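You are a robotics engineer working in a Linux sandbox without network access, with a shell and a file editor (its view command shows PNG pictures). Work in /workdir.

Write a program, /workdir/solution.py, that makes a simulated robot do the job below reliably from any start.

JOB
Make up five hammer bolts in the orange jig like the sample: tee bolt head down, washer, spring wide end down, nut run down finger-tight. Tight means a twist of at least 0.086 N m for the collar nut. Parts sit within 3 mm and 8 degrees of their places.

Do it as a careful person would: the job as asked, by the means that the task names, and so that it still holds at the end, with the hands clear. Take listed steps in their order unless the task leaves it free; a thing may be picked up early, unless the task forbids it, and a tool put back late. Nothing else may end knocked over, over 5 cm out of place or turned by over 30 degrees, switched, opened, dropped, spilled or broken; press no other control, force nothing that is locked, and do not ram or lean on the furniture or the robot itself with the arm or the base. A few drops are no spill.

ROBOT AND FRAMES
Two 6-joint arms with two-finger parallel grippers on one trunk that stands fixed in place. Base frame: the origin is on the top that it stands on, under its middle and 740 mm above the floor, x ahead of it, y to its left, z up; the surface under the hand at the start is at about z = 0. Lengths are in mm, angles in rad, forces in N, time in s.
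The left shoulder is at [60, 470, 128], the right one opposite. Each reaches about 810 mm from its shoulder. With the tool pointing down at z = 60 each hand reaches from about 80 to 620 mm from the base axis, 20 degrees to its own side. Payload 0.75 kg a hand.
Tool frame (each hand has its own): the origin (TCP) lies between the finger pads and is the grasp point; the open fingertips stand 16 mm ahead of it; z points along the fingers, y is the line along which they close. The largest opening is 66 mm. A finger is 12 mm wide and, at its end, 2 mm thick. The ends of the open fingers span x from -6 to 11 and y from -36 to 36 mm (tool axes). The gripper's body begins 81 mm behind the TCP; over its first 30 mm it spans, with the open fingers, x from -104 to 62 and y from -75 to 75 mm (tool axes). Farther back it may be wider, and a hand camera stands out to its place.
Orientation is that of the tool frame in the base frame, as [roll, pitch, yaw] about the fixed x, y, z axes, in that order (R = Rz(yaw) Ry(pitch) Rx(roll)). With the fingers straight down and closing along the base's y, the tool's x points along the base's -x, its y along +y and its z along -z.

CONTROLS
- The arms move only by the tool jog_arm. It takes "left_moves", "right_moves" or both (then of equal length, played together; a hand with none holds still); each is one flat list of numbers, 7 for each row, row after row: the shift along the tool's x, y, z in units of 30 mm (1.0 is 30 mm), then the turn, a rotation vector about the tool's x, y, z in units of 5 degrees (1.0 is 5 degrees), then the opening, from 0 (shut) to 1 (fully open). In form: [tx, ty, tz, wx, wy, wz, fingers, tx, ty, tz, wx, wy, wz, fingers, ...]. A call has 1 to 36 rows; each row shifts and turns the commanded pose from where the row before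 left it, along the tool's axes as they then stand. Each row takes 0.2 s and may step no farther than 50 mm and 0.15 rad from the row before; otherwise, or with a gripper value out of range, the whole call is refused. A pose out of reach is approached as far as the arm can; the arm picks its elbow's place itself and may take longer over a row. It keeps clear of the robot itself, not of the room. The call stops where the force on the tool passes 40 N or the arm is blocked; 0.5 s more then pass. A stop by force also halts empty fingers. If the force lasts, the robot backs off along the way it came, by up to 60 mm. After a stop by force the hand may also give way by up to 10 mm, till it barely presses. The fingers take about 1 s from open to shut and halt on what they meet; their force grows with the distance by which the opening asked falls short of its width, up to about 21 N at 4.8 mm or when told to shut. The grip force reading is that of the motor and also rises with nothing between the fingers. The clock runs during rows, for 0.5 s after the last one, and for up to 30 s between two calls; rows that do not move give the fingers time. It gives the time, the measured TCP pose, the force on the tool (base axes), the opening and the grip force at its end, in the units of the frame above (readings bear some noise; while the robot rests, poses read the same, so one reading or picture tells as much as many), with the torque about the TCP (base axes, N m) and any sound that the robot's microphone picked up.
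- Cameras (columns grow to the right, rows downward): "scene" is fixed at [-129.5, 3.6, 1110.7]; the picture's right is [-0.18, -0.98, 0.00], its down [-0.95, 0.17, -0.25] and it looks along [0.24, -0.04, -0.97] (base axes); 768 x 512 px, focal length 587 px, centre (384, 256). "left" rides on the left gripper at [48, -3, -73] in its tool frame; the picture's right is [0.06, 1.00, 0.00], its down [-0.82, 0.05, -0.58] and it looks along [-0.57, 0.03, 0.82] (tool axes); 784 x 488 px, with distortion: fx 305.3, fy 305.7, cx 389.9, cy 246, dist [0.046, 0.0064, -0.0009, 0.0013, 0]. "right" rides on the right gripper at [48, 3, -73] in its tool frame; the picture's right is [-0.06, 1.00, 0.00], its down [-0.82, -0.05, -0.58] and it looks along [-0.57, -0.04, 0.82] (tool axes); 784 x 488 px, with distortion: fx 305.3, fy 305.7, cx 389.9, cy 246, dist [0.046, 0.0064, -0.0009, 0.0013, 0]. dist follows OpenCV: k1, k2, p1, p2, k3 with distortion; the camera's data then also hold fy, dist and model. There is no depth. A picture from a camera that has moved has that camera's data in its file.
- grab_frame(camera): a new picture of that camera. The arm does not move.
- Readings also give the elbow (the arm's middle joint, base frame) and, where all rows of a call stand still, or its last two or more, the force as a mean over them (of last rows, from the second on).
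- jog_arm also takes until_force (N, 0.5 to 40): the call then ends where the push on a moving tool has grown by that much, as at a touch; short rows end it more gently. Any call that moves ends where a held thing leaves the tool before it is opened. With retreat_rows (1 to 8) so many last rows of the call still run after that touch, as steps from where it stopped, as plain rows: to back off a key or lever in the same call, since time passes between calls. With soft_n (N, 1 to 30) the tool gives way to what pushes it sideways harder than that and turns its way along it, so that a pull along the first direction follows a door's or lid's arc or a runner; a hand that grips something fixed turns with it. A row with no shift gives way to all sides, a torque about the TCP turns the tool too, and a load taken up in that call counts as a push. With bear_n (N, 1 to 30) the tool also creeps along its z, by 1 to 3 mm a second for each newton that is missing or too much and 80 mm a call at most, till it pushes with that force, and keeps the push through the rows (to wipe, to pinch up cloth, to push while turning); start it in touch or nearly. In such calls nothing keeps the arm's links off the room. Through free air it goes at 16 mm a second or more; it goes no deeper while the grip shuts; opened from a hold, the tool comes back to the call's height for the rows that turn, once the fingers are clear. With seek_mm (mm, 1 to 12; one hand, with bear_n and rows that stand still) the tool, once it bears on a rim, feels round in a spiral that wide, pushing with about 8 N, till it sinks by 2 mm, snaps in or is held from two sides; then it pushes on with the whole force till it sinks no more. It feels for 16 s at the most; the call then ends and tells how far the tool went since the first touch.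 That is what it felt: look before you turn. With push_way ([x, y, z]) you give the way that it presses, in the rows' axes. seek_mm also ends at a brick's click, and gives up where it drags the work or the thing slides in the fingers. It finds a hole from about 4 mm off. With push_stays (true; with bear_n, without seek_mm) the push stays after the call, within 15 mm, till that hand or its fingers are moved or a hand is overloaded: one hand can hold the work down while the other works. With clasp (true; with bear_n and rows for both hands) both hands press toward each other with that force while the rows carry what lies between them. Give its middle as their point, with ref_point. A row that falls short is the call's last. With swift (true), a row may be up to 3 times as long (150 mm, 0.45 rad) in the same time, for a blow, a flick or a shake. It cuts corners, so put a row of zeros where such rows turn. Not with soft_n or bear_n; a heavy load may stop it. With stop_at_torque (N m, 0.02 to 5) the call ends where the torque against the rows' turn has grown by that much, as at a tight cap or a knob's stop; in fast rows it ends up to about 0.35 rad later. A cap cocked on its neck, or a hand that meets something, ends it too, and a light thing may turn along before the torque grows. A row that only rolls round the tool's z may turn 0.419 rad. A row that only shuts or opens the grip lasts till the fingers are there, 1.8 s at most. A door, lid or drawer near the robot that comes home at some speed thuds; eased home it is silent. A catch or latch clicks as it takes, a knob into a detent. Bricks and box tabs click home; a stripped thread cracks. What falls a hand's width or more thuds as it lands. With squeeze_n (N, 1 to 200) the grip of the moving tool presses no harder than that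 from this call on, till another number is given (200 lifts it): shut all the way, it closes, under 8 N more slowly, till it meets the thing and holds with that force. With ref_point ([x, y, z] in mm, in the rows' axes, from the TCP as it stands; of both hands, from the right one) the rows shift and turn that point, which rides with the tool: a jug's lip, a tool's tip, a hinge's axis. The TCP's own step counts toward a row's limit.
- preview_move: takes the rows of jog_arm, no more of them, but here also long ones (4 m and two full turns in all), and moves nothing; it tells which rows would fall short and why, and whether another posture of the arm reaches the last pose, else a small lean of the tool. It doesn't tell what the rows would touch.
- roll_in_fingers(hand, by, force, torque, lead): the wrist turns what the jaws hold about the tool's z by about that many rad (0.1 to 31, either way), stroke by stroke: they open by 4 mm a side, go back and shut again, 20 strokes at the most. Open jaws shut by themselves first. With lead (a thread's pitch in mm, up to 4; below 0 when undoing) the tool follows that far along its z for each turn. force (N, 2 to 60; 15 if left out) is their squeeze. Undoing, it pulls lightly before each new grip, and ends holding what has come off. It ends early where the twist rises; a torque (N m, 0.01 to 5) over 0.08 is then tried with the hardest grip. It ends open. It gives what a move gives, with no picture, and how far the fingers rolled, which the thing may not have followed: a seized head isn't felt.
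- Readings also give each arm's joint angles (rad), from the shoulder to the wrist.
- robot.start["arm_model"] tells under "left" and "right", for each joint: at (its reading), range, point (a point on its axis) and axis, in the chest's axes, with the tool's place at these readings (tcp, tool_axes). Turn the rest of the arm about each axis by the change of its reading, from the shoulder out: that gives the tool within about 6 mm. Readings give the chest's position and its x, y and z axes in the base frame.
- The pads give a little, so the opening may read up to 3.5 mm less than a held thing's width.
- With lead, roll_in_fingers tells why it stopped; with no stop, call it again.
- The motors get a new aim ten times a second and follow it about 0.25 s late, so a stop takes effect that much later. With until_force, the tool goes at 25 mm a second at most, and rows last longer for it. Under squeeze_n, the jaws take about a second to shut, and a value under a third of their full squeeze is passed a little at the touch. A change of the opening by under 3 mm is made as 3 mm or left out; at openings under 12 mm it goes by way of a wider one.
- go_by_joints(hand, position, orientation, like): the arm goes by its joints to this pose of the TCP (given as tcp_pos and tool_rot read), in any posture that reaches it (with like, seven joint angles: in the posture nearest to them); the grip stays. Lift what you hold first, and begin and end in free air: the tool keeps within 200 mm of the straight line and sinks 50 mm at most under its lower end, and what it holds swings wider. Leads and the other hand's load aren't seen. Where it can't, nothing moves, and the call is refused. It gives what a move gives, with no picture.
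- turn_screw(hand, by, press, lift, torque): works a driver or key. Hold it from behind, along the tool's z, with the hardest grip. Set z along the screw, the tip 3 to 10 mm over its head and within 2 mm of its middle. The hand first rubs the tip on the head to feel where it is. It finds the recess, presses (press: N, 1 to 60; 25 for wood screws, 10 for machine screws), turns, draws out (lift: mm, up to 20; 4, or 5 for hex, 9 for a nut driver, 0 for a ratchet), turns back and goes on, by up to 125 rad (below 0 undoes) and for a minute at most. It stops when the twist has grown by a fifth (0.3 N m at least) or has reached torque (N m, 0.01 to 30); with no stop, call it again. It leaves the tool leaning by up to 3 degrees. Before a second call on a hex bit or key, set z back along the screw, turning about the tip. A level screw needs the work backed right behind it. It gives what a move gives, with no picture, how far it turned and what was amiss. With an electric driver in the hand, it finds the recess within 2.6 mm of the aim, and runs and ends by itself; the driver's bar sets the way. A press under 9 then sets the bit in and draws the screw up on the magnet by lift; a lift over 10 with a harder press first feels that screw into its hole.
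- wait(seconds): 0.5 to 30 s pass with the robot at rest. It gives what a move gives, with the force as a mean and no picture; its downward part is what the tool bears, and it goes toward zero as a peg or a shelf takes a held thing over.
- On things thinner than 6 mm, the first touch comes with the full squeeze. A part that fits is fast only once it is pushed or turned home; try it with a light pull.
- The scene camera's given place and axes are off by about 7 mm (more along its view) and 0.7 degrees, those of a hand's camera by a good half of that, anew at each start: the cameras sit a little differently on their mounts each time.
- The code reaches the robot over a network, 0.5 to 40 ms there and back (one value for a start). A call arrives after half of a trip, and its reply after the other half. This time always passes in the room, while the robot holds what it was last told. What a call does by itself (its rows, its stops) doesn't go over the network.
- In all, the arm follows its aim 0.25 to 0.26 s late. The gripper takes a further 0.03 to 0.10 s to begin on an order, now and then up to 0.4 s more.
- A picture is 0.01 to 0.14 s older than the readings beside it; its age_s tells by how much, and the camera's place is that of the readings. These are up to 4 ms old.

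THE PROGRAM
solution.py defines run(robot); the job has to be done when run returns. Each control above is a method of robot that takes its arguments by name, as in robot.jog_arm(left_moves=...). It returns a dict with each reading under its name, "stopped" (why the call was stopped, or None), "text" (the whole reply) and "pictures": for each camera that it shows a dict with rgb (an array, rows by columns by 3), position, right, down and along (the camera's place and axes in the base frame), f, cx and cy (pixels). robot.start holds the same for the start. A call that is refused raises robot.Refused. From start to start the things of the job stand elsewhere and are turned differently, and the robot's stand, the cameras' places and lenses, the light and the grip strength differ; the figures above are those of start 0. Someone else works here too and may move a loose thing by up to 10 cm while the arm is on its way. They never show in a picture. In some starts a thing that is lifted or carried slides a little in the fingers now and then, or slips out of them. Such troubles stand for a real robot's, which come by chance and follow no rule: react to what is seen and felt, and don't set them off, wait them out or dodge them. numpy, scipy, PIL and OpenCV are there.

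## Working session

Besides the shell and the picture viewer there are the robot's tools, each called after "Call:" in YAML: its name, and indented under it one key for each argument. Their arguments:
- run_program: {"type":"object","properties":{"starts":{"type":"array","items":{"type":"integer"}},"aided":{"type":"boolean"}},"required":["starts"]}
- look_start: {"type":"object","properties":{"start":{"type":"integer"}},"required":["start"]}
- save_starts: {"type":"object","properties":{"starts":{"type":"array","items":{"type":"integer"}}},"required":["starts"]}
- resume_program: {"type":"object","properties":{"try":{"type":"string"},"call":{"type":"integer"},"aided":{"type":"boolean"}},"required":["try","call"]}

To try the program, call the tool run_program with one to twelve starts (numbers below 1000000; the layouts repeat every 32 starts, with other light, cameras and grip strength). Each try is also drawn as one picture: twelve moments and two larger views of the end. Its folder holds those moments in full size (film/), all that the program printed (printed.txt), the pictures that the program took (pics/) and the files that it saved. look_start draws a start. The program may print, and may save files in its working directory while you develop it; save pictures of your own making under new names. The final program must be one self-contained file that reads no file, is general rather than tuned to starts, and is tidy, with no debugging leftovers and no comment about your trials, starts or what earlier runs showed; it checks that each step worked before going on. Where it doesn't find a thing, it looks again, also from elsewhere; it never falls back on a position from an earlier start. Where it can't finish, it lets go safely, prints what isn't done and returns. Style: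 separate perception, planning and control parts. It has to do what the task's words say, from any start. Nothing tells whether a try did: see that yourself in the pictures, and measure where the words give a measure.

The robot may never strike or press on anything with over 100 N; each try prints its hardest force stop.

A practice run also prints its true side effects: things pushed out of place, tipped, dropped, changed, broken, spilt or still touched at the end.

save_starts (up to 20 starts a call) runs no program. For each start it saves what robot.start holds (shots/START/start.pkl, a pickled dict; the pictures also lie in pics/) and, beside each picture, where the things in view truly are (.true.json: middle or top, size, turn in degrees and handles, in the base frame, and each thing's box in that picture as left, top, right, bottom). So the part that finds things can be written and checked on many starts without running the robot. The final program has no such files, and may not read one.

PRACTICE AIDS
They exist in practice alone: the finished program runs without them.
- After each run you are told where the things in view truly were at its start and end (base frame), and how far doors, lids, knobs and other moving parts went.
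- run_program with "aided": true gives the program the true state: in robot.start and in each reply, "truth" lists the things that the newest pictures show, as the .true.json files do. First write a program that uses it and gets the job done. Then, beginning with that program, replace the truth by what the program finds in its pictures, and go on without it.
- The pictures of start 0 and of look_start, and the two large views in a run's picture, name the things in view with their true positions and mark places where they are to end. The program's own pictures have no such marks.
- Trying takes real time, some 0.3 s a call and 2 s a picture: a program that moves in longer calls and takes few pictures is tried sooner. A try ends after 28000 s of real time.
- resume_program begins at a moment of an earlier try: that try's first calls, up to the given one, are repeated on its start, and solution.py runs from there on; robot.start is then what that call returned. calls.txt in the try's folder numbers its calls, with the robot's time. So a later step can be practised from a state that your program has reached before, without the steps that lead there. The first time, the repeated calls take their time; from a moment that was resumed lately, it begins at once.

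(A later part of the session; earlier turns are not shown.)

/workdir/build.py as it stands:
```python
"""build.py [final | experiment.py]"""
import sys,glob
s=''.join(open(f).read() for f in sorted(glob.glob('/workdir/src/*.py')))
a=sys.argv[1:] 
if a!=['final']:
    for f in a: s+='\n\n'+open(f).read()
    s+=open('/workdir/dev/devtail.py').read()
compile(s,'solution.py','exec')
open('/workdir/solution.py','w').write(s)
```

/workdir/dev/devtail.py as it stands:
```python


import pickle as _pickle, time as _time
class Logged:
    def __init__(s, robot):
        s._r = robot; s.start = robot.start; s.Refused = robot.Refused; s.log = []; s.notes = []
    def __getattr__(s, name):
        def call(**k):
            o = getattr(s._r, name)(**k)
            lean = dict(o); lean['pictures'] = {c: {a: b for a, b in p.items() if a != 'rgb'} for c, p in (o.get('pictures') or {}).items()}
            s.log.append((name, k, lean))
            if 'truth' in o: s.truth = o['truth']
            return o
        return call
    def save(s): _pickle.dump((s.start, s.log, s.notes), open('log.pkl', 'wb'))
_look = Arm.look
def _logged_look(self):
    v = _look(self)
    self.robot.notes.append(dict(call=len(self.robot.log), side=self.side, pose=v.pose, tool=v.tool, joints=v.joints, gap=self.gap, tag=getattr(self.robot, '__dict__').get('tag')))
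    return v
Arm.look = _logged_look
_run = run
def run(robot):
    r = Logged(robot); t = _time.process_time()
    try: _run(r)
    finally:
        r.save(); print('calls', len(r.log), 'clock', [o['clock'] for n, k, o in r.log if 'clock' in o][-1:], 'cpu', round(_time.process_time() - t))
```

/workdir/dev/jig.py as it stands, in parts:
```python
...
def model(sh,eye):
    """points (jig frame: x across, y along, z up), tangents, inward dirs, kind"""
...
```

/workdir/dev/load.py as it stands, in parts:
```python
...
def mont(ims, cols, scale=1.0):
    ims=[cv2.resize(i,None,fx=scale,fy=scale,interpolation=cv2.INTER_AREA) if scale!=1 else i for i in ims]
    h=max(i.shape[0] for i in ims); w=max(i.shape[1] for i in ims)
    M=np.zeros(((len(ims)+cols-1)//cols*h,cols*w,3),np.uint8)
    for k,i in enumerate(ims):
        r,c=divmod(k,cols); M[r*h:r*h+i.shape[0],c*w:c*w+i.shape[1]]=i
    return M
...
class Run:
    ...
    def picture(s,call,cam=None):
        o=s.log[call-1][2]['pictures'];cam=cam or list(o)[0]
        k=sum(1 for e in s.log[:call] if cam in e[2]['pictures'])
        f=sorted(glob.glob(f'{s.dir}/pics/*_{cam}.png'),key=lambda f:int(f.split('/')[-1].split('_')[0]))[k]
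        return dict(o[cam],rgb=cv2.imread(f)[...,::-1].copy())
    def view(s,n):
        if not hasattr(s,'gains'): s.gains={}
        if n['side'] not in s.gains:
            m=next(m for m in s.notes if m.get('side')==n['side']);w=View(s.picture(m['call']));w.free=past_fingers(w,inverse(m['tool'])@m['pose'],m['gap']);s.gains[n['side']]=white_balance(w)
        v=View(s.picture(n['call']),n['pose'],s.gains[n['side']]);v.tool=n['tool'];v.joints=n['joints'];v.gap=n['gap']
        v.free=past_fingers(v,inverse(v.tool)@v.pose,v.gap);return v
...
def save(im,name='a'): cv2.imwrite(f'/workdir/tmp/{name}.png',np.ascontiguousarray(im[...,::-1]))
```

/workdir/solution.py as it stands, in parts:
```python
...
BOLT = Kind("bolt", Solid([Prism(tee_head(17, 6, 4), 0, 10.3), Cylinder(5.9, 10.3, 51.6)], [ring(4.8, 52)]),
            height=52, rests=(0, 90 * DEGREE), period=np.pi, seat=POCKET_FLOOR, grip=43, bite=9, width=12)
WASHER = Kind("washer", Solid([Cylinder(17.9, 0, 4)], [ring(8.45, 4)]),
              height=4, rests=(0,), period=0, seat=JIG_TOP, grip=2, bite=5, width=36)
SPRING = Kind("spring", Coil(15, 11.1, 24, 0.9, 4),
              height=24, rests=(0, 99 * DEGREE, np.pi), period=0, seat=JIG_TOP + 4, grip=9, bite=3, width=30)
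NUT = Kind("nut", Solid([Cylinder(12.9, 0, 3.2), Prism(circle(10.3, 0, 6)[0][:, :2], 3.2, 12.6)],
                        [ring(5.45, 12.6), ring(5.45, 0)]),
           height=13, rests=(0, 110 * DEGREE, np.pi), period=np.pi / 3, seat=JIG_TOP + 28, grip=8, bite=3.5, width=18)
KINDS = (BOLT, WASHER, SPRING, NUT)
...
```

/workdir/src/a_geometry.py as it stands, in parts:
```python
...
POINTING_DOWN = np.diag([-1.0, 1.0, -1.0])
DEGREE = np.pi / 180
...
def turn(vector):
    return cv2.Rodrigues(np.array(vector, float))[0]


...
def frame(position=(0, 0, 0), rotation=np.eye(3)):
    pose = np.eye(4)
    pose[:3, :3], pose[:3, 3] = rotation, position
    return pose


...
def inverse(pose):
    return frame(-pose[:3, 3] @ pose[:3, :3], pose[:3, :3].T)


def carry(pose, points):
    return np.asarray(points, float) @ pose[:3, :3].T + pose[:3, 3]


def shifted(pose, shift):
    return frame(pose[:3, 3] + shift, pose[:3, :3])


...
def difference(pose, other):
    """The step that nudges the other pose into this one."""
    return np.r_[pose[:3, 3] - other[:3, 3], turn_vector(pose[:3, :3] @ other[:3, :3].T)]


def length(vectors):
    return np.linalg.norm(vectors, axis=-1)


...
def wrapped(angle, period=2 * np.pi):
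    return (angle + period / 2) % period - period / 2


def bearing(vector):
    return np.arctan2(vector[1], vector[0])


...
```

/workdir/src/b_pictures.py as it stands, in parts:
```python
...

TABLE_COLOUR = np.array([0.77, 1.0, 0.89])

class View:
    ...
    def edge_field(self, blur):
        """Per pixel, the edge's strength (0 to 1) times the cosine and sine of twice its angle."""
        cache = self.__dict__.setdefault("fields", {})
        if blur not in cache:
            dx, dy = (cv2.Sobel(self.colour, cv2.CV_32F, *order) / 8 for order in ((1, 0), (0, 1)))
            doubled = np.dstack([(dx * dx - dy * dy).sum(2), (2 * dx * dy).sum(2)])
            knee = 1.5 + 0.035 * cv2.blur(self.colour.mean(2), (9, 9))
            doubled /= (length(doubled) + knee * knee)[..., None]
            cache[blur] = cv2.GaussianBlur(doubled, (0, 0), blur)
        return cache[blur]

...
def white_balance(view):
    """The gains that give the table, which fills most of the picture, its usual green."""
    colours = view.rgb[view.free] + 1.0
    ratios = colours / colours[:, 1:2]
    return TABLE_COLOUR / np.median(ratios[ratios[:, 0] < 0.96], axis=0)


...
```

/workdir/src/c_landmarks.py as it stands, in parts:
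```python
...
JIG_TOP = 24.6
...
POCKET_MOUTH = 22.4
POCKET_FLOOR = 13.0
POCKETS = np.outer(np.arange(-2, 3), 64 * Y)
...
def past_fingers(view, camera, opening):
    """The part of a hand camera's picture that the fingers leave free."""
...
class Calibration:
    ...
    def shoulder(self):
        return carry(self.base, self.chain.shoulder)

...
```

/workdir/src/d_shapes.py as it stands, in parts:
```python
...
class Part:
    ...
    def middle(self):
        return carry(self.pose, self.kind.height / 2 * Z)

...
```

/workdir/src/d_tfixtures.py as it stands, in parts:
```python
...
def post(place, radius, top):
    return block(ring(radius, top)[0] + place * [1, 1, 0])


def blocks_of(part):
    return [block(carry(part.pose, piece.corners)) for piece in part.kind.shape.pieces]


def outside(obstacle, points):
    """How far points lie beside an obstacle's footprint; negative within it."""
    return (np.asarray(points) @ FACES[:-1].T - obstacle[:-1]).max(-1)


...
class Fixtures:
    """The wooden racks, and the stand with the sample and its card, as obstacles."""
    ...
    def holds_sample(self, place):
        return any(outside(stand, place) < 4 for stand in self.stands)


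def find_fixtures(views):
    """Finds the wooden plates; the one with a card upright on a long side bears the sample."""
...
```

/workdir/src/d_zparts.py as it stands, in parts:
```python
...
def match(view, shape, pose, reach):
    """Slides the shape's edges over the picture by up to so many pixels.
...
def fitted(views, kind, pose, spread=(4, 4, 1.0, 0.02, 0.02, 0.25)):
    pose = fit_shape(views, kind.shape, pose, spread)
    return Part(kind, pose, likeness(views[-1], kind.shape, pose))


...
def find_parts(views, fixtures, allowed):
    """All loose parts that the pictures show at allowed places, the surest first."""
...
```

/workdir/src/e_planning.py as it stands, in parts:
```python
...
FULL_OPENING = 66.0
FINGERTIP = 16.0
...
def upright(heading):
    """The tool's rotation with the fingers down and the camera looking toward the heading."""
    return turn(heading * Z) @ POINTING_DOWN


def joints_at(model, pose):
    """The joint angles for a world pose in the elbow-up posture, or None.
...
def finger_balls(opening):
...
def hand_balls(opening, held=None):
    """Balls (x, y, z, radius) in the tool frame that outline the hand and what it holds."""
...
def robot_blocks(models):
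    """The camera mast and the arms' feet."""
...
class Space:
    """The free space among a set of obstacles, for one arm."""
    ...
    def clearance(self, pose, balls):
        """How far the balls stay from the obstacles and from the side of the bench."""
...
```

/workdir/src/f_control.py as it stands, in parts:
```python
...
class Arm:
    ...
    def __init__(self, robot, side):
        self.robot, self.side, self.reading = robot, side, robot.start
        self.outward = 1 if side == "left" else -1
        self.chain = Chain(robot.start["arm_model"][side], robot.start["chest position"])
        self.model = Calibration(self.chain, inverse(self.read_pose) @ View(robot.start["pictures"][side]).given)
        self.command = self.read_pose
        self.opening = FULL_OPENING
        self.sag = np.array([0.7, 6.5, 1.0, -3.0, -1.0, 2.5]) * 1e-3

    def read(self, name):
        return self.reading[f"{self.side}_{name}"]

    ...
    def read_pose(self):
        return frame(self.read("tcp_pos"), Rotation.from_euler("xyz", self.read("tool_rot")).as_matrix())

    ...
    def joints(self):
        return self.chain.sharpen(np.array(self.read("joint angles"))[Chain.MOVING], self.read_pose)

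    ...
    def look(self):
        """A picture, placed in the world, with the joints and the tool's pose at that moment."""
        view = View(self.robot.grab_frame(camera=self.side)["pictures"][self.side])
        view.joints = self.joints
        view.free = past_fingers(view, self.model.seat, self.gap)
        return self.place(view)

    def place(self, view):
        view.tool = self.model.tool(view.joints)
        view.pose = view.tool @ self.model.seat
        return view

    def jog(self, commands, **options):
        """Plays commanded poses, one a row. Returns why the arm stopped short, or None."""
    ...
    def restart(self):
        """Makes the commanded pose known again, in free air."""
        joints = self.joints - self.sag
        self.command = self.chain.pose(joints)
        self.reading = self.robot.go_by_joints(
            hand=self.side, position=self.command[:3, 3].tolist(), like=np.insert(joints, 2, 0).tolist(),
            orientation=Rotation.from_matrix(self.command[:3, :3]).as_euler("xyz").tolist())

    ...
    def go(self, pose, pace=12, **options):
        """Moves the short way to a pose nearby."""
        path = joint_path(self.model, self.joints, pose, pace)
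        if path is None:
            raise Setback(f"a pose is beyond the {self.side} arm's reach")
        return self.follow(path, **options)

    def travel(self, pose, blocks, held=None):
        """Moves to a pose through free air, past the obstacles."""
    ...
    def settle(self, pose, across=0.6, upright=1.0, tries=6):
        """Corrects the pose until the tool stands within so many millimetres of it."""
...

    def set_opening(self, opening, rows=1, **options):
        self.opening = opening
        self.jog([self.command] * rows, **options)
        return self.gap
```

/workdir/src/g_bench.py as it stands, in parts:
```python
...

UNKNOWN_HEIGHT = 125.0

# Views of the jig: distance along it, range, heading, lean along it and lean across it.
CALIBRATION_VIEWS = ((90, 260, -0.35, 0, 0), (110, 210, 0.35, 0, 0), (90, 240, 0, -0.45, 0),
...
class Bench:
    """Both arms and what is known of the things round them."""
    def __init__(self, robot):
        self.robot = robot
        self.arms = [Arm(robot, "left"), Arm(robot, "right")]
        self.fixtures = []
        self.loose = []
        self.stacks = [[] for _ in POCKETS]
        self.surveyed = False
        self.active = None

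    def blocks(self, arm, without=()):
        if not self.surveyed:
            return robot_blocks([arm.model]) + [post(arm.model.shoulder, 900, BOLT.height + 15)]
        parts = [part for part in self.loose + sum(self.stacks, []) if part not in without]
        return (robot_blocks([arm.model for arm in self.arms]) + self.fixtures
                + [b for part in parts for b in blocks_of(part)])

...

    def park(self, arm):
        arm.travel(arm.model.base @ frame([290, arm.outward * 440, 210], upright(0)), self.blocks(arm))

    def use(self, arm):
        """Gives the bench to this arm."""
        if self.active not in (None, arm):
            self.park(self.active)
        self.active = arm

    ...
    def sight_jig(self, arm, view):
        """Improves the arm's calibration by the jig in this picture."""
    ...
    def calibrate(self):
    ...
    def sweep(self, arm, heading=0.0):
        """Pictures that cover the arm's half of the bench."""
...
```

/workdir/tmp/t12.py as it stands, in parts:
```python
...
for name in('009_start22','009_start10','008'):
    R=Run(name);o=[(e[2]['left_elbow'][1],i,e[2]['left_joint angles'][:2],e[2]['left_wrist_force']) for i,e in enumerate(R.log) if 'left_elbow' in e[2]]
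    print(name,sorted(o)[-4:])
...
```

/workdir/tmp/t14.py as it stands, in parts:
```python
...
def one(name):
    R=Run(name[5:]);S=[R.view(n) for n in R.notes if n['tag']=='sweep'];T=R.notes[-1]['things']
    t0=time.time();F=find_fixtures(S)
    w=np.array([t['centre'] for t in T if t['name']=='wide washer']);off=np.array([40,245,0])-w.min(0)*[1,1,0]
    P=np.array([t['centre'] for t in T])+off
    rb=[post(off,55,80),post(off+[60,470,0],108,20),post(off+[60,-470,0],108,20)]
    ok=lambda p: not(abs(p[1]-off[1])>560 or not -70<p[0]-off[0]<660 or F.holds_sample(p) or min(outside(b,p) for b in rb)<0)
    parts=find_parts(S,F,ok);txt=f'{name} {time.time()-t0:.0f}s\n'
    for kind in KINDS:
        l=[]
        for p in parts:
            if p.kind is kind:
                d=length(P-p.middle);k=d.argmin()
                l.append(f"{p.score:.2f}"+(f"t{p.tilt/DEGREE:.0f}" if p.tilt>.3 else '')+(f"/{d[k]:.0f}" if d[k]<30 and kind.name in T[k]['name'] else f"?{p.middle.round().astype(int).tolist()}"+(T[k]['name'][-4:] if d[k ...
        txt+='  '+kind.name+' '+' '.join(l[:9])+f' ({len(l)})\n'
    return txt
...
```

```bash
cd /workdir && cat > src/e_zmoves.py <<'EOF'


# =============================================================================
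# Planning: how to take a part and how to set it down
# =============================================================================

PAD_MIDDLE = 2.0
SLACK = 16.0
CRUISE = BOLT.height + 12
ALL_ROUND = np.arange(12) * np.pi / 6
LEANS = np.array([0, 8, -8, 16, -16, 25, -25, 35, -35, 45, -45, 55, -55]) * DEGREE


@dataclass
class Move:
    """A part, the tool's pose when it takes it, and the part's pose when it is set down."""

    part: Part
    grasp: np.ndarray
    goal: np.ndarray

    @property
    def held(self):
        return Part(self.part.kind, inverse(self.grasp) @ self.part.pose)


def lean_of(pose):
    return np.arccos(np.clip(-pose[2, 2], -1, 1))


def lowest(pose, balls):
    return (carry(pose, balls[:, :3])[:, 2] - balls[:, 3]).min()


def above(pose, held=None):
    """The pose straight over this one from which the hand can move off."""
    return shifted(pose, max(40.0, CRUISE - lowest(pose, hand_balls(0, held))) * Z)


def grasp_headings(part):
    """The headings of the tool at which the pads lie well on the part."""
    if abs(part.pose[2, 2]) < 0.7:
        return bearing(part.pose[:3, 2]) + np.array([0, np.pi])
    return bearing(part.pose[:3, 0]) + (ALL_ROUND[::2] if part.kind is NUT else ALL_ROUND)


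def grasp_pose(part, heading, lean, ground):
    """The tool's pose on the part, with the fingertips just clear of the ground at the least."""
    kind = part.kind
    rotation = turn(heading * Z) @ turn(lean * Y) @ POINTING_DOWN
    pad = [0.0 if kind is NUT else PAD_MIDDLE, 0, FINGERTIP - kind.bite]
    pose = frame(carry(part.pose, kind.grip * Z) - rotation @ pad, rotation)
    return shifted(pose, max(0.0, ground + 0.8 - lowest(pose, finger_balls(0)[:12])) * Z)


def strain(model, pose):
    """How awkward a pose is for the arm: leaning, and looking back at the shoulder."""
    twist = wrapped(bearing(np.cross(pose[:3, 1], Z)) - bearing(pose[:3, 3] - model.shoulder))
    return (lean_of(pose) / (12 * DEGREE)) ** 2 + (twist / (100 * DEGREE)) ** 2


def approachable(space, pose, opening, margin, held=None):
    """Whether the hand can come straight down to the pose."""
    balls, top = hand_balls(opening), above(pose, held)
    return (joints_at(space.model, top) is not None and joints_at(space.model, pose) is not None
            and lowest(pose, balls[12:]) > 3
            and all(space.clearance(shifted(pose, rise * Z), balls) >= margin
                    for rise in np.linspace(0, top[2, 3] - pose[2, 3], 4)))


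def plan_move(taking, setting, part, ground, goals, most_lean):
    """The easiest way to bring the part to one of the goals, or None.

    taking and setting are the spaces in which the hand works at either end."""
    options = []
    for heading, lean in itertools.product(grasp_headings(part), LEANS):
        grasp = grasp_pose(part, heading, lean, ground)
        for goal in goals:
            release = goal @ inverse(part.pose) @ grasp
            if lean_of(release) <= most_lean:
                options.append((strain(taking.model, grasp) + strain(taking.model, release), grasp, release, goal))
    options.sort(key=lambda option: option[0])
    known = {}

    def works(space, pose, margin, held):
        key = (space is taking, margin, np.round(pose * [50, 50, 50, 0.5]).astype(int).tobytes())
        if key not in known:
            known[key] = approachable(space, pose, part.kind.width + SLACK, margin, held)
        return known[key]

    for margin in (7.0, 2.0):
        for _, grasp, release, goal in options:
            move = Move(part, grasp, goal)
            if works(setting, release, margin, move.held) and works(taking, grasp, margin, move.held):
                return move
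    return None


def seats(kind, pocket):
    """The poses, alike but for their heading, in which a part of this kind belongs over the pocket."""
    return [frame(pocket + kind.seat * Z, turn(heading * Z))
            for heading in (np.array([0.5, -0.5]) * np.pi if kind is BOLT else ALL_ROUND)]
EOF
python3 - <<'EOF'
import re
p='/workdir/src/g_bench.py';s=open(p).read()
s=s.replace("UNKNOWN_HEIGHT = 125.0\n\n","")
s=s.replace("        self.fixtures = []\n","        self.fixtures = None\n").replace("        self.surveyed = False\n","")
a=s.index("    def blocks(self, arm, without=()):");b=s.index("    def park(self, arm):")
s=s[:a]+'''    def obstacles(self, without=None):
        """All that stands on the bench, but for one part and the pegs or rails round it."""
        parts = [part for part in self.loose + sum(self.stacks, []) if part is not without]
        racks = [np.r_[rack[:-1], RACK_PLATE] if without and outside(rack, without.middle) < 0 else rack
                 for rack in self.fixtures.racks]
        return (robot_blocks([arm.model for arm in self.arms]) + racks + self.fixtures.stands
                + [obstacle for part in parts for obstacle in blocks_of(part)])

    def blocks(self, arm):
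        """The obstacles for travel; a bolt may have been stood anywhere."""
        anywhere = post(arm.model.shoulder, 900, BOLT.height)
        return [anywhere] + (self.obstacles() if self.fixtures else robot_blocks([arm.model]))

    def space(self, arm):
        return Space(arm.model, self.blocks(arm))

'''+s[b:]
s+='''
    def may_hold_parts(self, place):
        """Whether a loose part can lie at this place of the bench."""
        x, y, _ = carry(inverse(self.arms[0].model.base), place)
        robot = robot_blocks([arm.model for arm in self.arms])
        return (-70 < x < 660 and abs(y) < 560 and not self.fixtures.holds_sample(place)
                and all(outside(obstacle, place) > 0 for obstacle in robot)
                and all(length((place - pocket)[:2]) > 30 for pocket, stack in zip(POCKETS, self.stacks) if stack))

    def survey(self):
        """Looks over the whole bench for the loose parts."""
        arms = sorted(self.arms, key=lambda arm: arm is not self.active)
        views = [view for arm in arms for view in self.sweep(arm)]
        self.fixtures = self.fixtures or find_fixtures(views)
        self.loose = find_parts(views, self.fixtures, self.may_hold_parts)
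'''
open(p,'w').write(s)
p='/workdir/src/f_control.py';s=open(p).read()
s=s.replace("        self.opening = FULL_OPENING\n        self.sag","        self.opening = FULL_OPENING\n        self.gains = None\n        self.sag")
s=s.replace("""        view.free = past_fingers(view, self.model.seat, self.gap)
        return self.place(view)
""","""        view.free = past_fingers(view, self.model.seat, self.gap)
        if self.gains is None:
            self.gains = np.float32(white_balance(view))
        view.gains = self.gains
        return self.place(view)
""")
open(p,'w').write(s)
p='/workdir/src/b_pictures.py';s=open(p).read()
s=s.replace("TABLE_COLOUR = np.array([0.77, 1.0, 0.89])","TABLE_COLOUR = np.array([0.77, 1.0, 0.89])")
open(p,'w').write(s)
EOF
cat > tmp/x3.py <<'EOF'
np.set_printoptions(precision=1, suppress=True, linewidth=200)
def say(robot, *a): print(len(robot.log), *a)
def truth_near(robot, arm, p, name=''):
    T = [t for t in getattr(robot, '__dict__').get('truth', []) if name in t['name']]
    if not T: return None
    t = min(T, key=lambda t: length(np.array(t['centre']) + robot.off - p))
    return (np.array(t['centre']) + robot.off).round(1).tolist(), t['yaw'], t['tilt']
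def take(b, arm, move):
    robot = b.robot; part = move.part; kind = part.kind
    b.use(arm); arm.opening = FULL_OPENING
    arm.travel(above(move.grasp), b.blocks(arm))
    robot.tag = ('hover', kind.name, part.pose); v = arm.look()
    seen = fitted([v], kind, match(v, kind.shape, part.pose, 12)[1])
    say(robot, 'hover', kind.name, round(seen.score, 2), seen.middle, seen.middle - part.middle, truth_near(robot, arm, seen.middle))
    grasp = shifted(move.grasp, (seen.middle - part.middle) * [1, 1, 0])
    arm.opening = kind.width + SLACK
    arm.go(shifted(grasp, 5 * Z)); arm.settle(grasp)
    robot.tag = ('low', kind.name, seen.pose); v = arm.look()
    low = fitted([v], kind, seen.pose)
    say(robot, 'low', round(low.score, 2), low.middle - seen.middle, 'miss', difference(grasp, arm.pose)[:3])
    arm.set_opening(0)
    held = Part(kind, inverse(arm.pose) @ low.pose); held.pose[1, 3] -= held.middle[1]
    say(robot, 'gap', arm.gap, arm.read('grasp_force'), arm.reading['stopped'])
    b.loose.remove(part)
    arm.go(above(arm.pose, held))
    robot.tag = ('lifted', kind.name, held.pose); v = arm.look()
    f = fitted([v], kind, v.tool @ held.pose)
    say(robot, 'lifted', arm.gap, round(f.score, 2), difference(inverse(v.tool) @ f.pose, held.pose) * [1, 1, 1, 57, 57, 57], truth_near(robot, arm, f.middle), f.middle)
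    return held
def put(b, arm, held, goal, k):
    robot = b.robot; kind = held.kind
    entry = JIG_TOP + 4 if kind is BOLT else BOLT.seat + BOLT.height + 4
    tool = goal @ inverse(held.pose)
    arm.travel(shifted(tool, (max(CRUISE, entry + 10) - goal[2, 3]) * Z), b.blocks(arm), held)
    robot.tag = ('over', kind.name, held.pose); v = arm.look()
    before = arm.pose; ok = b.sight_jig(arm, v)
    f = fitted([v], kind, v.tool @ held.pose)
    say(robot, 'over', ok, arm.pose[:3, 3] - before[:3, 3], round(f.score, 2), difference(inverse(v.tool) @ f.pose, held.pose) * [1, 1, 1, 57, 57, 57], truth_near(robot, arm, f.middle), f.middle)
    top = shifted(tool, (entry - goal[2, 3]) * Z)
    arm.go(top); arm.settle(top)
    robot.tag = ('entry', kind.name, held.pose); arm.look()
    end = shifted(tool, {BOLT: 1, WASHER: 5, SPRING: 1.5, NUT: BOLT.seat + BOLT.height - NUT.seat - 0.5}[kind] * Z)
    stop = arm.go(end, pace=6)
    say(robot, 'down', stop, difference(arm.pose, end)[:3], arm.read('wrist_force'))
    robot.tag = ('down', kind.name, held.pose); arm.look()
    if kind is NUT:
        for i in range(5):
            arm.reading = robot.roll_in_fingers(hand=arm.side, by=12, lead=1.75, torque=0.15)
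            say(robot, arm.reading['text'].split('\n')[0][:400], arm.reading['stopped'], arm.pose[:3, 3], arm.gap, arm.joints[5], [k for k in arm.reading if not k.startswith(('left', 'right'))])
            robot.tag = ('rolled', kind.name, held.pose); arm.look()
            say(robot, truth_near(robot, arm, goal[:3, 3], 'nut'))
        arm.restart()
    arm.set_opening(kind.width + SLACK)
    arm.go(above(arm.pose)); arm.set_opening(FULL_OPENING)
    robot.tag = ('done', kind.name, goal); v = arm.look()
    f = fitted([v], kind, goal)
    say(robot, 'done', round(f.score, 2), difference(f.pose, goal) * [1, 1, 1, 57, 57, 57], truth_near(robot, arm, f.middle, kind.name))
    b.stacks[k].append(Part(kind, goal))
def run(robot):
    b = Bench(robot); b.calibrate()
    robot.tag = 'sweep'; b.survey()
    w = np.array([t['centre'] for t in robot.truth if t['name'] == 'wide washer']); robot.off = np.array([40, 245, 0]) - w.min(0) * [1, 1, 0]
    for kind, arm in zip(KINDS, [b.arms[0]] * 2 + [b.arms[1]] * 2):
        for part in [p for p in b.loose if p.kind is kind][:5]:
            sp = Space(arm.model, b.obstacles(part))
            move = plan_move(sp, Space(arm.model, b.obstacles(part)), part, RACK_PLATE * (part.floor > 3), seats(kind, POCKETS[2]), 0.03)
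            if move: break
        put(b, arm, take(b, arm, move), move.goal, 2)
    print([o['stopped'] for n, k, o in robot.log if o.get('stopped')])
EOF
python3 build.py tmp/x3.py
```

```text
(no output)
```

Call:
run_program:
  starts: [0]
  aided: true

```text
start 0: the program ran to its end; ended at 611 s after 183 calls; force stops 0; side effects: none; picture: runs/011_start0/film.png
truly, at the start (base frame, mm): tee bolt middle [91.0, 261.0, 26.0], turned -32.0 degrees; wide washer middle [350.0, 345.0, 20.0], turned -90.0 degrees; cone spring middle [172.0, -239.0, 12.0], turned -70.0 degrees; tee bolt middle [215.0, 285.0, 32.0], turned -90.0 degrees; wide washer middle [350.0, 285.0, 20.0], turned -90.0 degrees; cone spring middle [168.0, -316.0, 12.0], turned 15.0 degrees; tee bolt middle [237.0, 94.0, 26.0], turned 165.0 degrees; wide washer middle [350.0, 225.0, 20.0], turned -90.0 degrees; cone spring middle [340.0, -375.0, 12.0], turned 51.0 degrees; tee bolt middle [275.0, 315.0, 32.0], turned -90.0 degrees; wide washer middle [410.0, 315.0, 20.0], turned -90.0 degrees; cone spring middle [288.0, -289.0, 12.0], turned 147.0 degrees; tee bolt middle [275.0, 255.0, 32.0], turned -90.0 degrees; wide washer middle [410.0, 255.0, 20.0], turned -90.0 degrees; cone spring middle [230.0, -262.0, 12.0], turned -172.0 degrees; collar nut middle [381.0, -179.0, 7.0], turned 128.0 degrees
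truly, at the end (base frame, mm): tee bolt middle [91.0, 261.0, 26.0], turned -32.0 degrees; wide washer middle [311.0, -18.0, 27.0], turned -149.0 degrees; cone spring middle [172.0, -239.0, 12.0], turned -70.0 degrees; tee bolt middle [215.0, 285.0, 32.0], turned -90.0 degrees; wide washer middle [350.0, 285.0, 20.0], turned -90.0 degrees; cone spring middle [168.0, -316.0, 12.0], turned 15.0 degrees; tee bolt middle [237.0, 94.0, 26.0], turned 165.0 degrees; wide washer middle [350.0, 225.0, 20.0], turned -90.0 degrees; cone spring middle [310.0, -20.0, 40.0], turned 71.0 degrees; tee bolt middle [309.0, -20.0, 40.0], turned -90.0 degrees; wide washer middle [410.0, 315.0, 20.0], turned -90.0 degrees; cone spring middle [288.0, -289.0, 12.0], turned 147.0 degrees; tee bolt middle [275.0, 255.0, 32.0], turned -90.0 degrees; wide washer middle [410.0, 255.0, 20.0], turned -90.0 degrees; cone spring middle [230.0, -262.0, 12.0], turned -172.0 degrees; collar nut middle [309.0, -20.0, 68.0], turned 128.0 degrees
.5 -1.6 -0.5  1.6] ([-1.0, 1.0, 80.0], -139.0, 2) [-0.2  1.2 79.1]
119 down None [ 0.2 -1.3  4.1] [-2.0, 2.7, -0.4]
124 done 0.35 [-0.4 -0.1  0.  -0.9 -0.4 -6.2] ([0.0, 0.0, 27.0], -138.0, 0)
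127 hover spring 0.4 [  30.7 -354.2   12. ] [ 0.6  1.1 -0.3] ([30.0, -355.0, 12.0], 51.0, 0)
130 low 0.21 [ 0.7  0.5 -1. ] miss [-0.   0.4  0.4]
131 gap 28.4 21.0 None
133 lifted 28.0 0.17 [-0.4 -0.2  0.2  1.  -1.2 -5.5] ([29.0, -356.0, 75.0], 47.0, 0) [  31.1 -354.8   74.8]
135 over True [0.1 0.  0. ] 0.28 [-0.7 -0.2  0.6  0.2 -1.5  8. ] ([-1.0, -2.0, 89.0], 69.0, 1) [-0.1 -0.8 87.8]
142 down None [-0.1 -0.2 -2. ] [-1.0, -1.7, -0.3]
147 done 0.23 [ 0.3  0.1  0.1  0.5 -1.4 -2.8] ([-1.0, -2.0, 40.0], 69.0, 0)
149 hover nut 0.65 [  71.7 -159.     5.6] [ 0.2  0.7 -1. ] ([71.0, -159.0, 7.0], 128.0, 0)
153 low 0.62 [0.  0.2 0.4] miss [ 0.5  0.2 -0.7]
154 gap 17.2 21.2 None
156 lifted 17.2 0.36 [-0.7  0.1 -0.  -0.5 -0.   5.2] ([71.0, -159.0, 67.0], 122.0, 0) [  71.2 -158.2   67. ]
158 over True [ 0. -0.  0.] 0.23 [-0.9 -0.1  0.2  0.2 -0.6  5.4] ([2.0, -1.0, 85.0], 114.0, 0) [ 2.2 -0.4 84.3]
167 down None [-0.1 -0.8  0.6] [-3.2, -9.3, -3.8]
169 clock: 398.1 None [ 3.4  1.9 72.9] 65.6 2.929020783872062 ['stopped', 'text', 'clock', 'chest position', 'chest axes', 'fingers rolled', 'strokes', 'truth', 'pictures']
170 ([0.0, -1.0, 68.0], -176.0, 0)
171 clock: 455.6 the arm has no room for the strokes [ 8.4  2.3 72.2] 24.8 2.6253697187395906 ['stopped', 'text', 'clock', 'chest position', 'chest axes', 'fingers rolled', 'strokes', 'truth', 'pictures']
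172 ([9.0, 0.0, 68.0], 146.0, 10)
173 clock: 524.4 None [13.   1.7 55.3] 65.6 3.039939148372405 ['stopped', 'text', 'clock', 'chest position', 'chest axes', 'fingers rolled', 'strokes', 'truth', 'pictures']
174 ([-1.0, -1.0, 68.0], 147.0, 0)
175 clock: 580.1 the arm has no room for the strokes [13.3  2.8 63.3] 23.2 2.7566213092705927 ['stopped', 'text', 'clock', 'chest position', 'chest axes', 'fingers rolled', 'strokes', 'truth', 'pictures']
176 ([13.0, -1.0, 68.0], 146.0, 16)
177 clock: 605.4 the arm has no room for the strokes [11.8  3.3 66.2] 23.2 2.595176265061475 ['stopped', 'text', 'clock', 'chest position', 'chest axes', 'fingers rolled', 'strokes', 'truth', 'pictures']
178 ([12.0, 1.0, 68.0], 127.0, 14)
183 done 0.19 [ 0.2  0.8  1.4 -1.3 -1.6  8.6] ([-1.0, 0.0, 68.0], 128.0, 0)
['the arm has no room for the strokes', 'the arm has no room for the strokes', 'the arm has no room for the strokes']
calls 183 clock [610.7] cpu 48
```

```bash
cd /workdir && head -24 runs/011_start0/printed.txt | cut -c1-200; python3 - <<'EOF'
exec(open('/workdir/dev/load.py').read())
R=Run('011_start0')
for i,(n,k,o) in enumerate(R.log):
    if n=='roll_in_fingers': print(i,{a:b for a,b in o.items() if a in('fingers rolled','strokes','right_joint angles','right_torque','right_wrist_force','right_tcp_pos')}); 
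print(R.log[168][2]['text'][:900]); print(R.log[167][2].keys(), R.log[166][2]['right_joint angles'],R.log[166][2]['right_tcp_pos'])
N=[n for n in R.notes if isinstance(n['tag'],tuple) and n['tag'][1]=='nut']
ims=[R.picture(n['call'])['rgb'][60:330,230:550] for n in N]
save(mont(ims,4));print([n['tag'][0] for n in N])
EOF
```

```text
80 hover bolt 0.22 [-34.1 335.1  33.4] [-0.9  0.3  0.2] ([-35.0, 335.0, 32.0], -90.0, 0)
84 low 0.19 [ 0.2 -0.3 -1.6] miss [0.2 0.  0.3]
85 gap 10.4 21.4 None
87 lifted 10.4 0.13 [-0.7  0.5  1.8 -0.6 -0.   0.4] ([-37.0, 336.0, 89.0], -90.0, 1) [-35.  335.7  86.9]
89 over True [ 0.1 -0.1  0.1] 0.14 [-0.8  0.4  1.5 -0.4 -0.4  1. ] ([-1.0, 0.0, 87.0], -91.0, 1) [ 0.2 -1.2 84.4]
94 down None [-0.3 -0.  -1.4] [-1.9, 1.5, 0.9]
99 done 0.39 [ 0.3 -0.2 -1.3 -0.   0.3 -0.5] ([0.0, 1.0, 40.0], -91.0, 0)
101 hover washer 0.07 [ 40.3 365.5  20. ] [-1.3  1.1 -0.2] ([40.0, 365.0, 20.0], -90.0, 0)
105 low 0.12 [ 0.3  0.1 -0.5] miss [ 0.1 -0.3 -0.2]
106 gap 35.2 20.6 None
108 lifted 35.2 0.1 [-0.3  0.2  0.3 -0.5 -0.9 -8. ] ([39.0, 365.0, 67.0], -90.0, 0) [ 40.2 365.3  66.9]
110 over True [-0.  -0.   0.1] 0.2 [-0.3  0.2  0.5 -1.6 -0.5  1.6] ([-1.0, 1.0, 80.0], -139.0, 2) [-0.2  1.2 79.1]
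119 down None [ 0.2 -1.3  4.1] [-2.0, 2.7, -0.4]
124 done 0.35 [-0.4 -0.1  0.  -0.9 -0.4 -6.2] ([0.0, 0.0, 27.0], -138.0, 0)
127 hover spring 0.4 [  30.7 -354.2   12. ] [ 0.6  1.1 -0.3] ([30.0, -355.0, 12.0], 51.0, 0)
130 low 0.21 [ 0.7  0.5 -1. ] miss [-0.   0.4  0.4]
131 gap 28.4 21.0 None
133 lifted 28.0 0.17 [-0.4 -0.2  0.2  1.  -1.2 -5.5] ([29.0, -356.0, 75.0], 47.0, 0) [  31.1 -354.8   74.8]
135 over True [0.1 0.  0. ] 0.28 [-0.7 -0.2  0.6  0.2 -1.5  8. ] ([-1.0, -2.0, 89.0], 69.0, 1) [-0.1 -0.8 87.8]
142 down None [-0.1 -0.2 -2. ] [-1.0, -1.7, -0.3]
147 done 0.23 [ 0.3  0.1  0.1  0.5 -1.4 -2.8] ([-1.0, -2.0, 40.0], 69.0, 0)
149 hover nut 0.65 [  71.7 -159.     5.6] [ 0.2  0.7 -1. ] ([71.0, -159.0, 7.0], 128.0, 0)
153 low 0.62 [0.  0.2 0.4] miss [ 0.5  0.2 -0.7]
154 gap 17.2 21.2 None
168 {'right_tcp_pos': [310.4, -10.3, 72.5], 'right_wrist_force': [1.9, 3.4, 3.2], 'right_torque': [-0.24, 0.08, 0.09], 'right_joint angles': [1.087, 0.63, 0.0, 1.152, -0.04, 1.332, 2.929], 'fingers rolled': 5.114, 'strokes': 5}
170 {'right_tcp_pos': [315.4, -10.0, 71.7], 'right_wrist_force': [1.4, 1.6, 4.5], 'right_torque': [-0.1, 0.02, 0.01], 'right_joint angles': [1.077, 0.648, 0.0, 1.126, -0.033, 1.351, 2.625], 'fingers rolled': 0.716, 'strokes': 3}
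172 {'right_tcp_pos': [320.1, -10.8, 54.3], 'right_wrist_force': [-3.5, -7.0, -0.4], 'right_torque': [0.17, -0.16, 0.18], 'right_joint angles': [1.061, 0.698, 0.0, 1.091, -0.016, 1.37, 3.04], 'fingers rolled': 0.052, 'strokes': 3}
174 {'right_tcp_pos': [320.4, -9.8, 62.2], 'right_wrist_force': [-1.7, 2.7, 4.3], 'right_torque': [-0.13, 0.03, 0.05], 'right_joint angles': [1.058, 0.703, 0.0, 1.056, -0.005, 1.408, 2.756], 'fingers rolled': 0.052, 'strokes': 3}
176 {'right_tcp_pos': [318.9, -9.3, 65.0], 'right_wrist_force': [-1.3, 0.3, 0.5], 'right_torque': [-0.03, 0.09, -0.01], 'right_joint angles': [1.059, 0.705, 0.0, 1.045, -0.002, 1.424, 2.595], 'fingers rolled': 0.401, 'strokes': 3}
clock: 398.1
left_tcp_pos: [266.3, 439.1, 213.2]
left_tool_rot: [-3.136, -0.08, -3.103]
left_wrist_force: [-0.7, -0.6, 0.0]
left_mean force: [-0.05, -0.08, 0.07]
left_torque: [0.02, -0.01, 0.01]
left_gripper_width: 66.0
left_grasp_force: 0.1
left_joint angles: [0.131, -0.445, 0.0, 2.056, 0.019, 1.609, 0.168]
left_elbow: [-15.0, 479.9, 424.0]
right_tcp_pos: [310.4, -10.3, 72.5]
right_tool_rot: [3.096, -0.015, 1.309]
right_wrist_force: [1.9, 3.4, 3.2]
right_mean force: [-0.12, 0.75, 2.76]
right_torque: [-0.24, 0.08, 0.09]
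right_gripper_width: 65.6
right_grasp_force: 0.1
right_joint angles: [1.087, 0.63, 0.0, 1.152, -0.04, 1.332, 2.929]
right_elbow: [164.9, -270.8, 335.0]
chest position: [0.1, -0.2, 127.9]
chest axes: [[1.0, 0.0, 0.0], [0.0, 1.0, 0.0], [0.0, 0.0, 1.0]]
fingers rolled: 5.114
strokes: 5
dict_keys(['stopped', 'text', 'taken', 'truth', 'pictures']) [1.096, 0.602, 0.0, 1.154, -0.056, 1.354, 0.058] [307.2, -12.4, 86.7]
['hover', 'low', 'lifted', 'over', 'entry', 'down', 'rolled', 'rolled', 'rolled', 'rolled', 'rolled', 'done']
```

View /workdir/tmp/a.png

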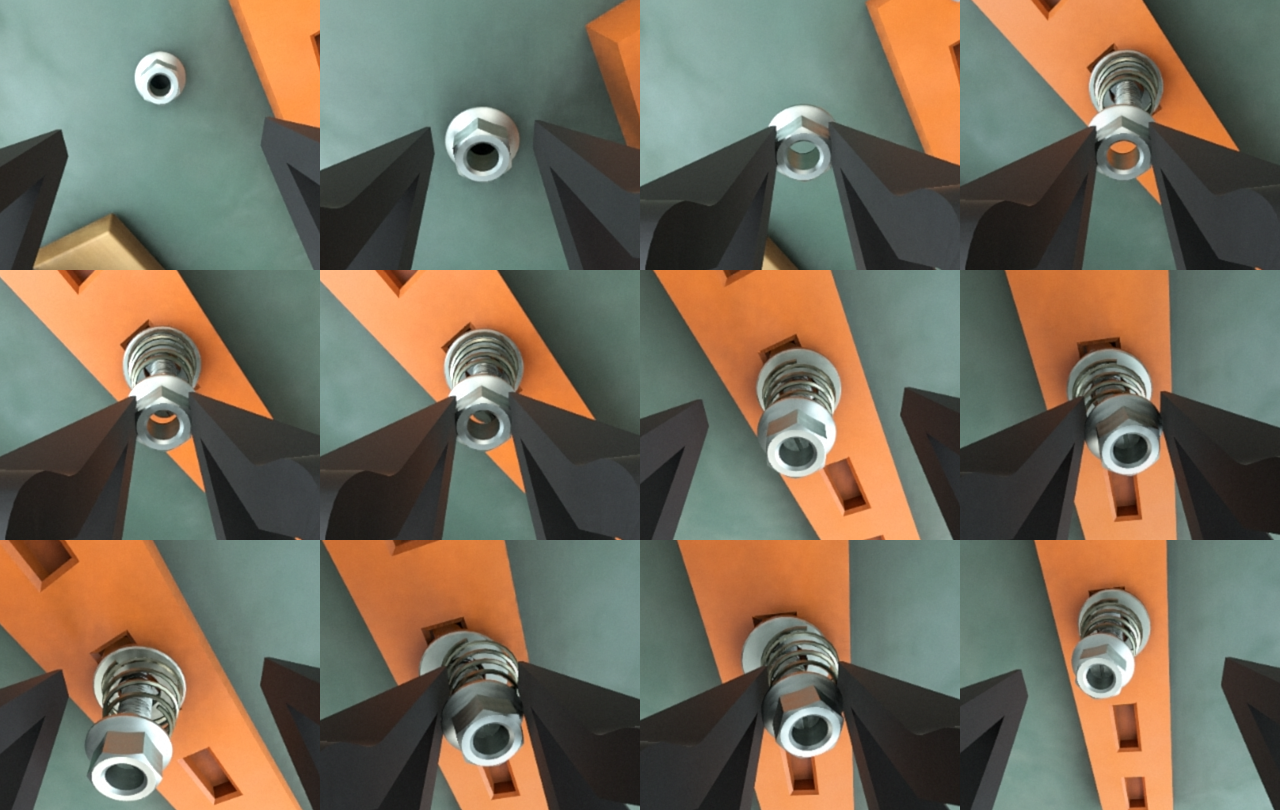

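```bash
cd /workdir
sed -i 's/^POCKET_FLOOR = 13.0/POCKET_FLOOR = 14.0/' src/c_landmarks.py
cat > dev/state.py <<'EOF'
def dump_state(b):
    P = lambda p: (p.kind.name, p.pose, p.score)
    return dict(arms=[dict(model={k: v for k, v in a.model.__dict__.items() if k != 'chain'}, sag=a.sag, command=a.command, gains=a.gains, opening=a.opening) for a in b.arms],
                fixtures=b.fixtures and (b.fixtures.racks, b.fixtures.stands), loose=[P(p) for p in b.loose], stacks=[[P(p) for p in s] for s in b.stacks],
                active=b.active and b.active.side)
def load_state(b, d):
    K = {k.name: k for k in KINDS}; P = lambda p: Part(K[p[0]], p[1], p[2])
    for a, s in zip(b.arms, d['arms']):
        a.model.__dict__.update(s['model']); a.sag, a.command, a.gains, a.opening = s['sag'], s['command'], s['gains'], s['opening']
        if a.side == d['active']: b.active = a
    b.fixtures = d['fixtures'] and Fixtures(*d['fixtures']); b.loose = [P(p) for p in d['loose']]; b.stacks = [[P(p) for p in s] for s in d['stacks']]
EOF
python3 - <<'EOF'
p='/workdir/dev/devtail.py';s=open(p).read()
s=s.replace("import pickle as _pickle, time as _time","import pickle as _pickle, time as _time, copy as _copy\nexec(open('/workdir/dev/state.py').read())\n_init = Bench.__init__\ndef _logged_init(self, robot):\n    _init(self, robot); robot.bench = self\nBench.__init__ = _logged_init")
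s=s.replace("tag=getattr(self.robot, '__dict__').get('tag')))","tag=getattr(self.robot, '__dict__').get('tag'), state=_copy.deepcopy(dump_state(self.robot.bench)), truth=self.robot.__dict__.get('truth')))")
s=s.replace("s.start = robot.start;","s.start = robot.start; s.truth = None;")
open(p,'w').write(s)
p='/workdir/src/f_control.py';s=open(p).read()
s=s.replace('''    def set_opening(self''','''    def roll(self, angle, pace=0.4, **options):
        """Turns the hand about its own axis."""
        count = int(np.ceil(abs(angle) / pace))
        shares = np.arange(1, count + 1) / count
        return self.jog([self.command @ frame(rotation=turn(share * angle * Z)) for share in shares], **options)

    def set_opening(self''')
open(p,'w').write(s)
p='/workdir/tmp/x3.py';s=open(p).read()
a=s.index("    if kind is NUT:\n");b=s.index("    arm.set_opening(kind.width + SLACK)\n    arm.go(above")
s=s[:a]+"    if kind is NUT: screw(b, arm, held, goal)\n"+s[b:]
s=s.replace("    top = shifted(tool,","    if kind is NUT:\n        arm.roll(-2.6 - arm.joints[5]); tool = goal @ inverse(held.pose); tool = frame(goal[:3, 3] + (tool[2, 3] - goal[2, 3]) * Z, upright(bearing(-arm.pose[:3, 0])))\n    top = shifted(tool,")
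s+='''
def lag(arm): return difference(arm.command, arm.read_pose)[3:] @ arm.read_pose[:3, 2]
def screw(b, arm, held, goal):
    robot = b.robot
    def tell(w):
        robot.tag = (w, 'nut', held.pose); v = arm.look()
        f = fitted([v], NUT, frame(carry(v.tool, held.pose[:3, 3]), turn(bearing(v.tool[:3, :3] @ held.pose[:3, 0]) * Z)))
        say(robot, w, arm.pose[:3, 3], arm.gap, 'lag', round(lag(arm), 3), arm.read('torque')[2], arm.read('wrist_force'), truth_near(robot, arm, goal[:3, 3] + 20 * Z, 'nut'), f.middle, round(f.score, 2), arm.reading['stopped'] or '')
    top = frame([0, 0, arm.pose[2, 3]], upright(bearing(-arm.pose[:3, 0]))); top[:2, 3] = goal[:2, 3]
    tell('start')
    arm.go(shifted(top, -5 * Z), pace=3); tell('pressed')
    z = arm.pose[2, 3]
    for i in range(9):
        arm.roll(5 * np.pi / 3, 0.3); tell('turned')
        if lag(arm) > 0.1: break
        arm.set_opening(30); arm.roll(-5 * np.pi / 3)
        z -= 1.46; top[2, 3] = z; arm.settle(top)
        arm.set_opening(0)
'''
s=s.replace("def say(robot, *a): print(len(robot.log), *a)","def say(robot, *a):\n    if robot.tag[1] == 'nut' and robot.tag[0] not in ('hover', 'low', 'lifted', 'over'): print(len(robot.log), *a)")
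open(p,'w').write(s)
EOF
python3 build.py tmp/x3.py
```

```text
(no output)
```

Call:
run_program:
  starts: [0]
  aided: true

```text
start 0: the program crashed; ended at 430 s after 228 calls; force stops 0; side effects: none; picture: runs/012_start0/film.png
truly, at the start (base frame, mm): tee bolt middle [91.0, 261.0, 26.0], turned -32.0 degrees; wide washer middle [350.0, 345.0, 20.0], turned -90.0 degrees; cone spring middle [172.0, -239.0, 12.0], turned -70.0 degrees; tee bolt middle [215.0, 285.0, 32.0], turned -90.0 degrees; wide washer middle [350.0, 285.0, 20.0], turned -90.0 degrees; cone spring middle [168.0, -316.0, 12.0], turned 15.0 degrees; tee bolt middle [237.0, 94.0, 26.0], turned 165.0 degrees; wide washer middle [350.0, 225.0, 20.0], turned -90.0 degrees; cone spring middle [340.0, -375.0, 12.0], turned 51.0 degrees; tee bolt middle [275.0, 315.0, 32.0], turned -90.0 degrees; wide washer middle [410.0, 315.0, 20.0], turned -90.0 degrees; cone spring middle [288.0, -289.0, 12.0], turned 147.0 degrees; tee bolt middle [275.0, 255.0, 32.0], turned -90.0 degrees; wide washer middle [410.0, 255.0, 20.0], turned -90.0 degrees; cone spring middle [230.0, -262.0, 12.0], turned -172.0 degrees; collar nut middle [381.0, -179.0, 7.0], turned 128.0 degrees
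truly, at the end (base frame, mm): tee bolt middle [91.0, 261.0, 26.0], turned -32.0 degrees; wide washer middle [310.0, -21.0, 27.0], turned -108.0 degrees; cone spring middle [172.0, -239.0, 12.0], turned -70.0 degrees; tee bolt middle [215.0, 285.0, 32.0], turned -90.0 degrees; wide washer middle [350.0, 285.0, 20.0], turned -90.0 degrees; cone spring middle [168.0, -316.0, 12.0], turned 15.0 degrees; tee bolt middle [237.0, 94.0, 26.0], turned 165.0 degrees; wide washer middle [350.0, 225.0, 20.0], turned -90.0 degrees; cone spring middle [340.0, -375.0, 12.0], turned 51.0 degrees; tee bolt middle [310.0, -21.0, 40.0], turned -90.0 degrees; wide washer middle [410.0, 315.0, 20.0], turned -90.0 degrees; cone spring middle [288.0, -289.0, 12.0], turned 147.0 degrees; tee bolt middle [275.0, 255.0, 32.0], turned -90.0 degrees; wide washer middle [410.0, 255.0, 20.0], turned -90.0 degrees; cone spring middle [309.0, -24.0, 40.0], turned -168.0 degrees; collar nut middle [381.0, -179.0, 7.0], turned 128.0 degrees
.0, 0.2] ([71.0, -159.0, 7.0], 128.0, 0) [ 0.1 -0.3 66.6] 0.15 
190 turned [ 0.  -0.6 80.3] 17.2 lag 0.008 0.05 [-4.5, -9.9, -4.7] ([71.0, -159.0, 7.0], 128.0, 0) [ 0.  -0.9 64.6] 0.14 
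197 turned [ 0.1  0.3 78.1] 17.2 lag 0.002 0.04 [5.8, 9.6, 4.5] ([71.0, -159.0, 7.0], 128.0, 0) [ 0.  -0.6 61.8] 0.12 
203 turned [-0.  -0.1 78.7] 17.2 lag 0.009 0.03 [-5.2, -10.5, 0.9] ([71.0, -159.0, 7.0], 128.0, 0) [ 0.  -0.5 63.6] 0.13 
210 turned [-0.   0.3 75.8] 17.2 lag 0.005 0.04 [3.8, 6.6, 1.8] ([71.0, -159.0, 7.0], 128.0, 0) [-0.   0.7 62.7] 0.15 
217 turned [-0.1  0.  75.1] 17.2 lag 0.006 0.0 [2.2, 3.5, -0.2] ([71.0, -159.0, 7.0], 128.0, 0) [-0.1 -0.2 59.4] 0.11 
225 turned [ 1.5 -0.6 77.2] 0.0 lag 0.0 -0.02 [-5.5, -9.8, -2.7] ([71.0, -159.0, 7.0], 128.0, 0) [ 1.2  0.  61.9] 0.05 stopped in row 9 (right hand): the held thing left the tool; the commanded pose is now the measured one
calls 227 clock [429.9] cpu 54
Traceback (most recent call last):
  File "solution.py", line 1572, in run
    try: _run(r)
         ~~~~^^^
  File "solution.py", line 1523, in run
    put(b, arm, take(b, arm, move), move.goal, 2)
    ~~~^^^^^^^^^^^^^^^^^^^^^^^^^^^^^^^^^^^^^^^^^^
  File "solution.py", line 1507, in put
    if kind is NUT: screw(b, arm, held, goal)
                    ~~~~~^^^^^^^^^^^^^^^^^^^^
  File "solution.py", line 1541, in screw
    z -= 1.46; top[2, 3] = z; arm.settle(top)
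                              ~~~~~~~~~~^^^^^
  File "solution.py", line 1303, in settle
    self.follow([self.model.joints_for(pose, self.joints)])
    ~~~~~~~~~~~^^^^^^^^^^^^^^^^^^^^^^^^^^^^^^^^^^^^^^^^^^^^
  File "solution.py", line 1271, in follow
    stop = self.jog([self.chain.pose(aim) for aim in aims], **options)
  File "solution.py", line 1249, in jog
    self.reading = self.robot.jog_arm(**{f"{self.side}_moves": np.round(rows, 6).tolist()}, **options)
                   ~~~~~~~~~~~~~~~~~~^^^^^^^^^^^^^^^^^^^^^^^^^^^^^^^^^^^^^^^^^^^^^^^^^^^^^^^^^^^^^^^^^
  File "solution.py", line 1556, in call
    o = getattr(s._r, name)(**k)
Refused: row 1 steps farther than a row can; nothing moved
```

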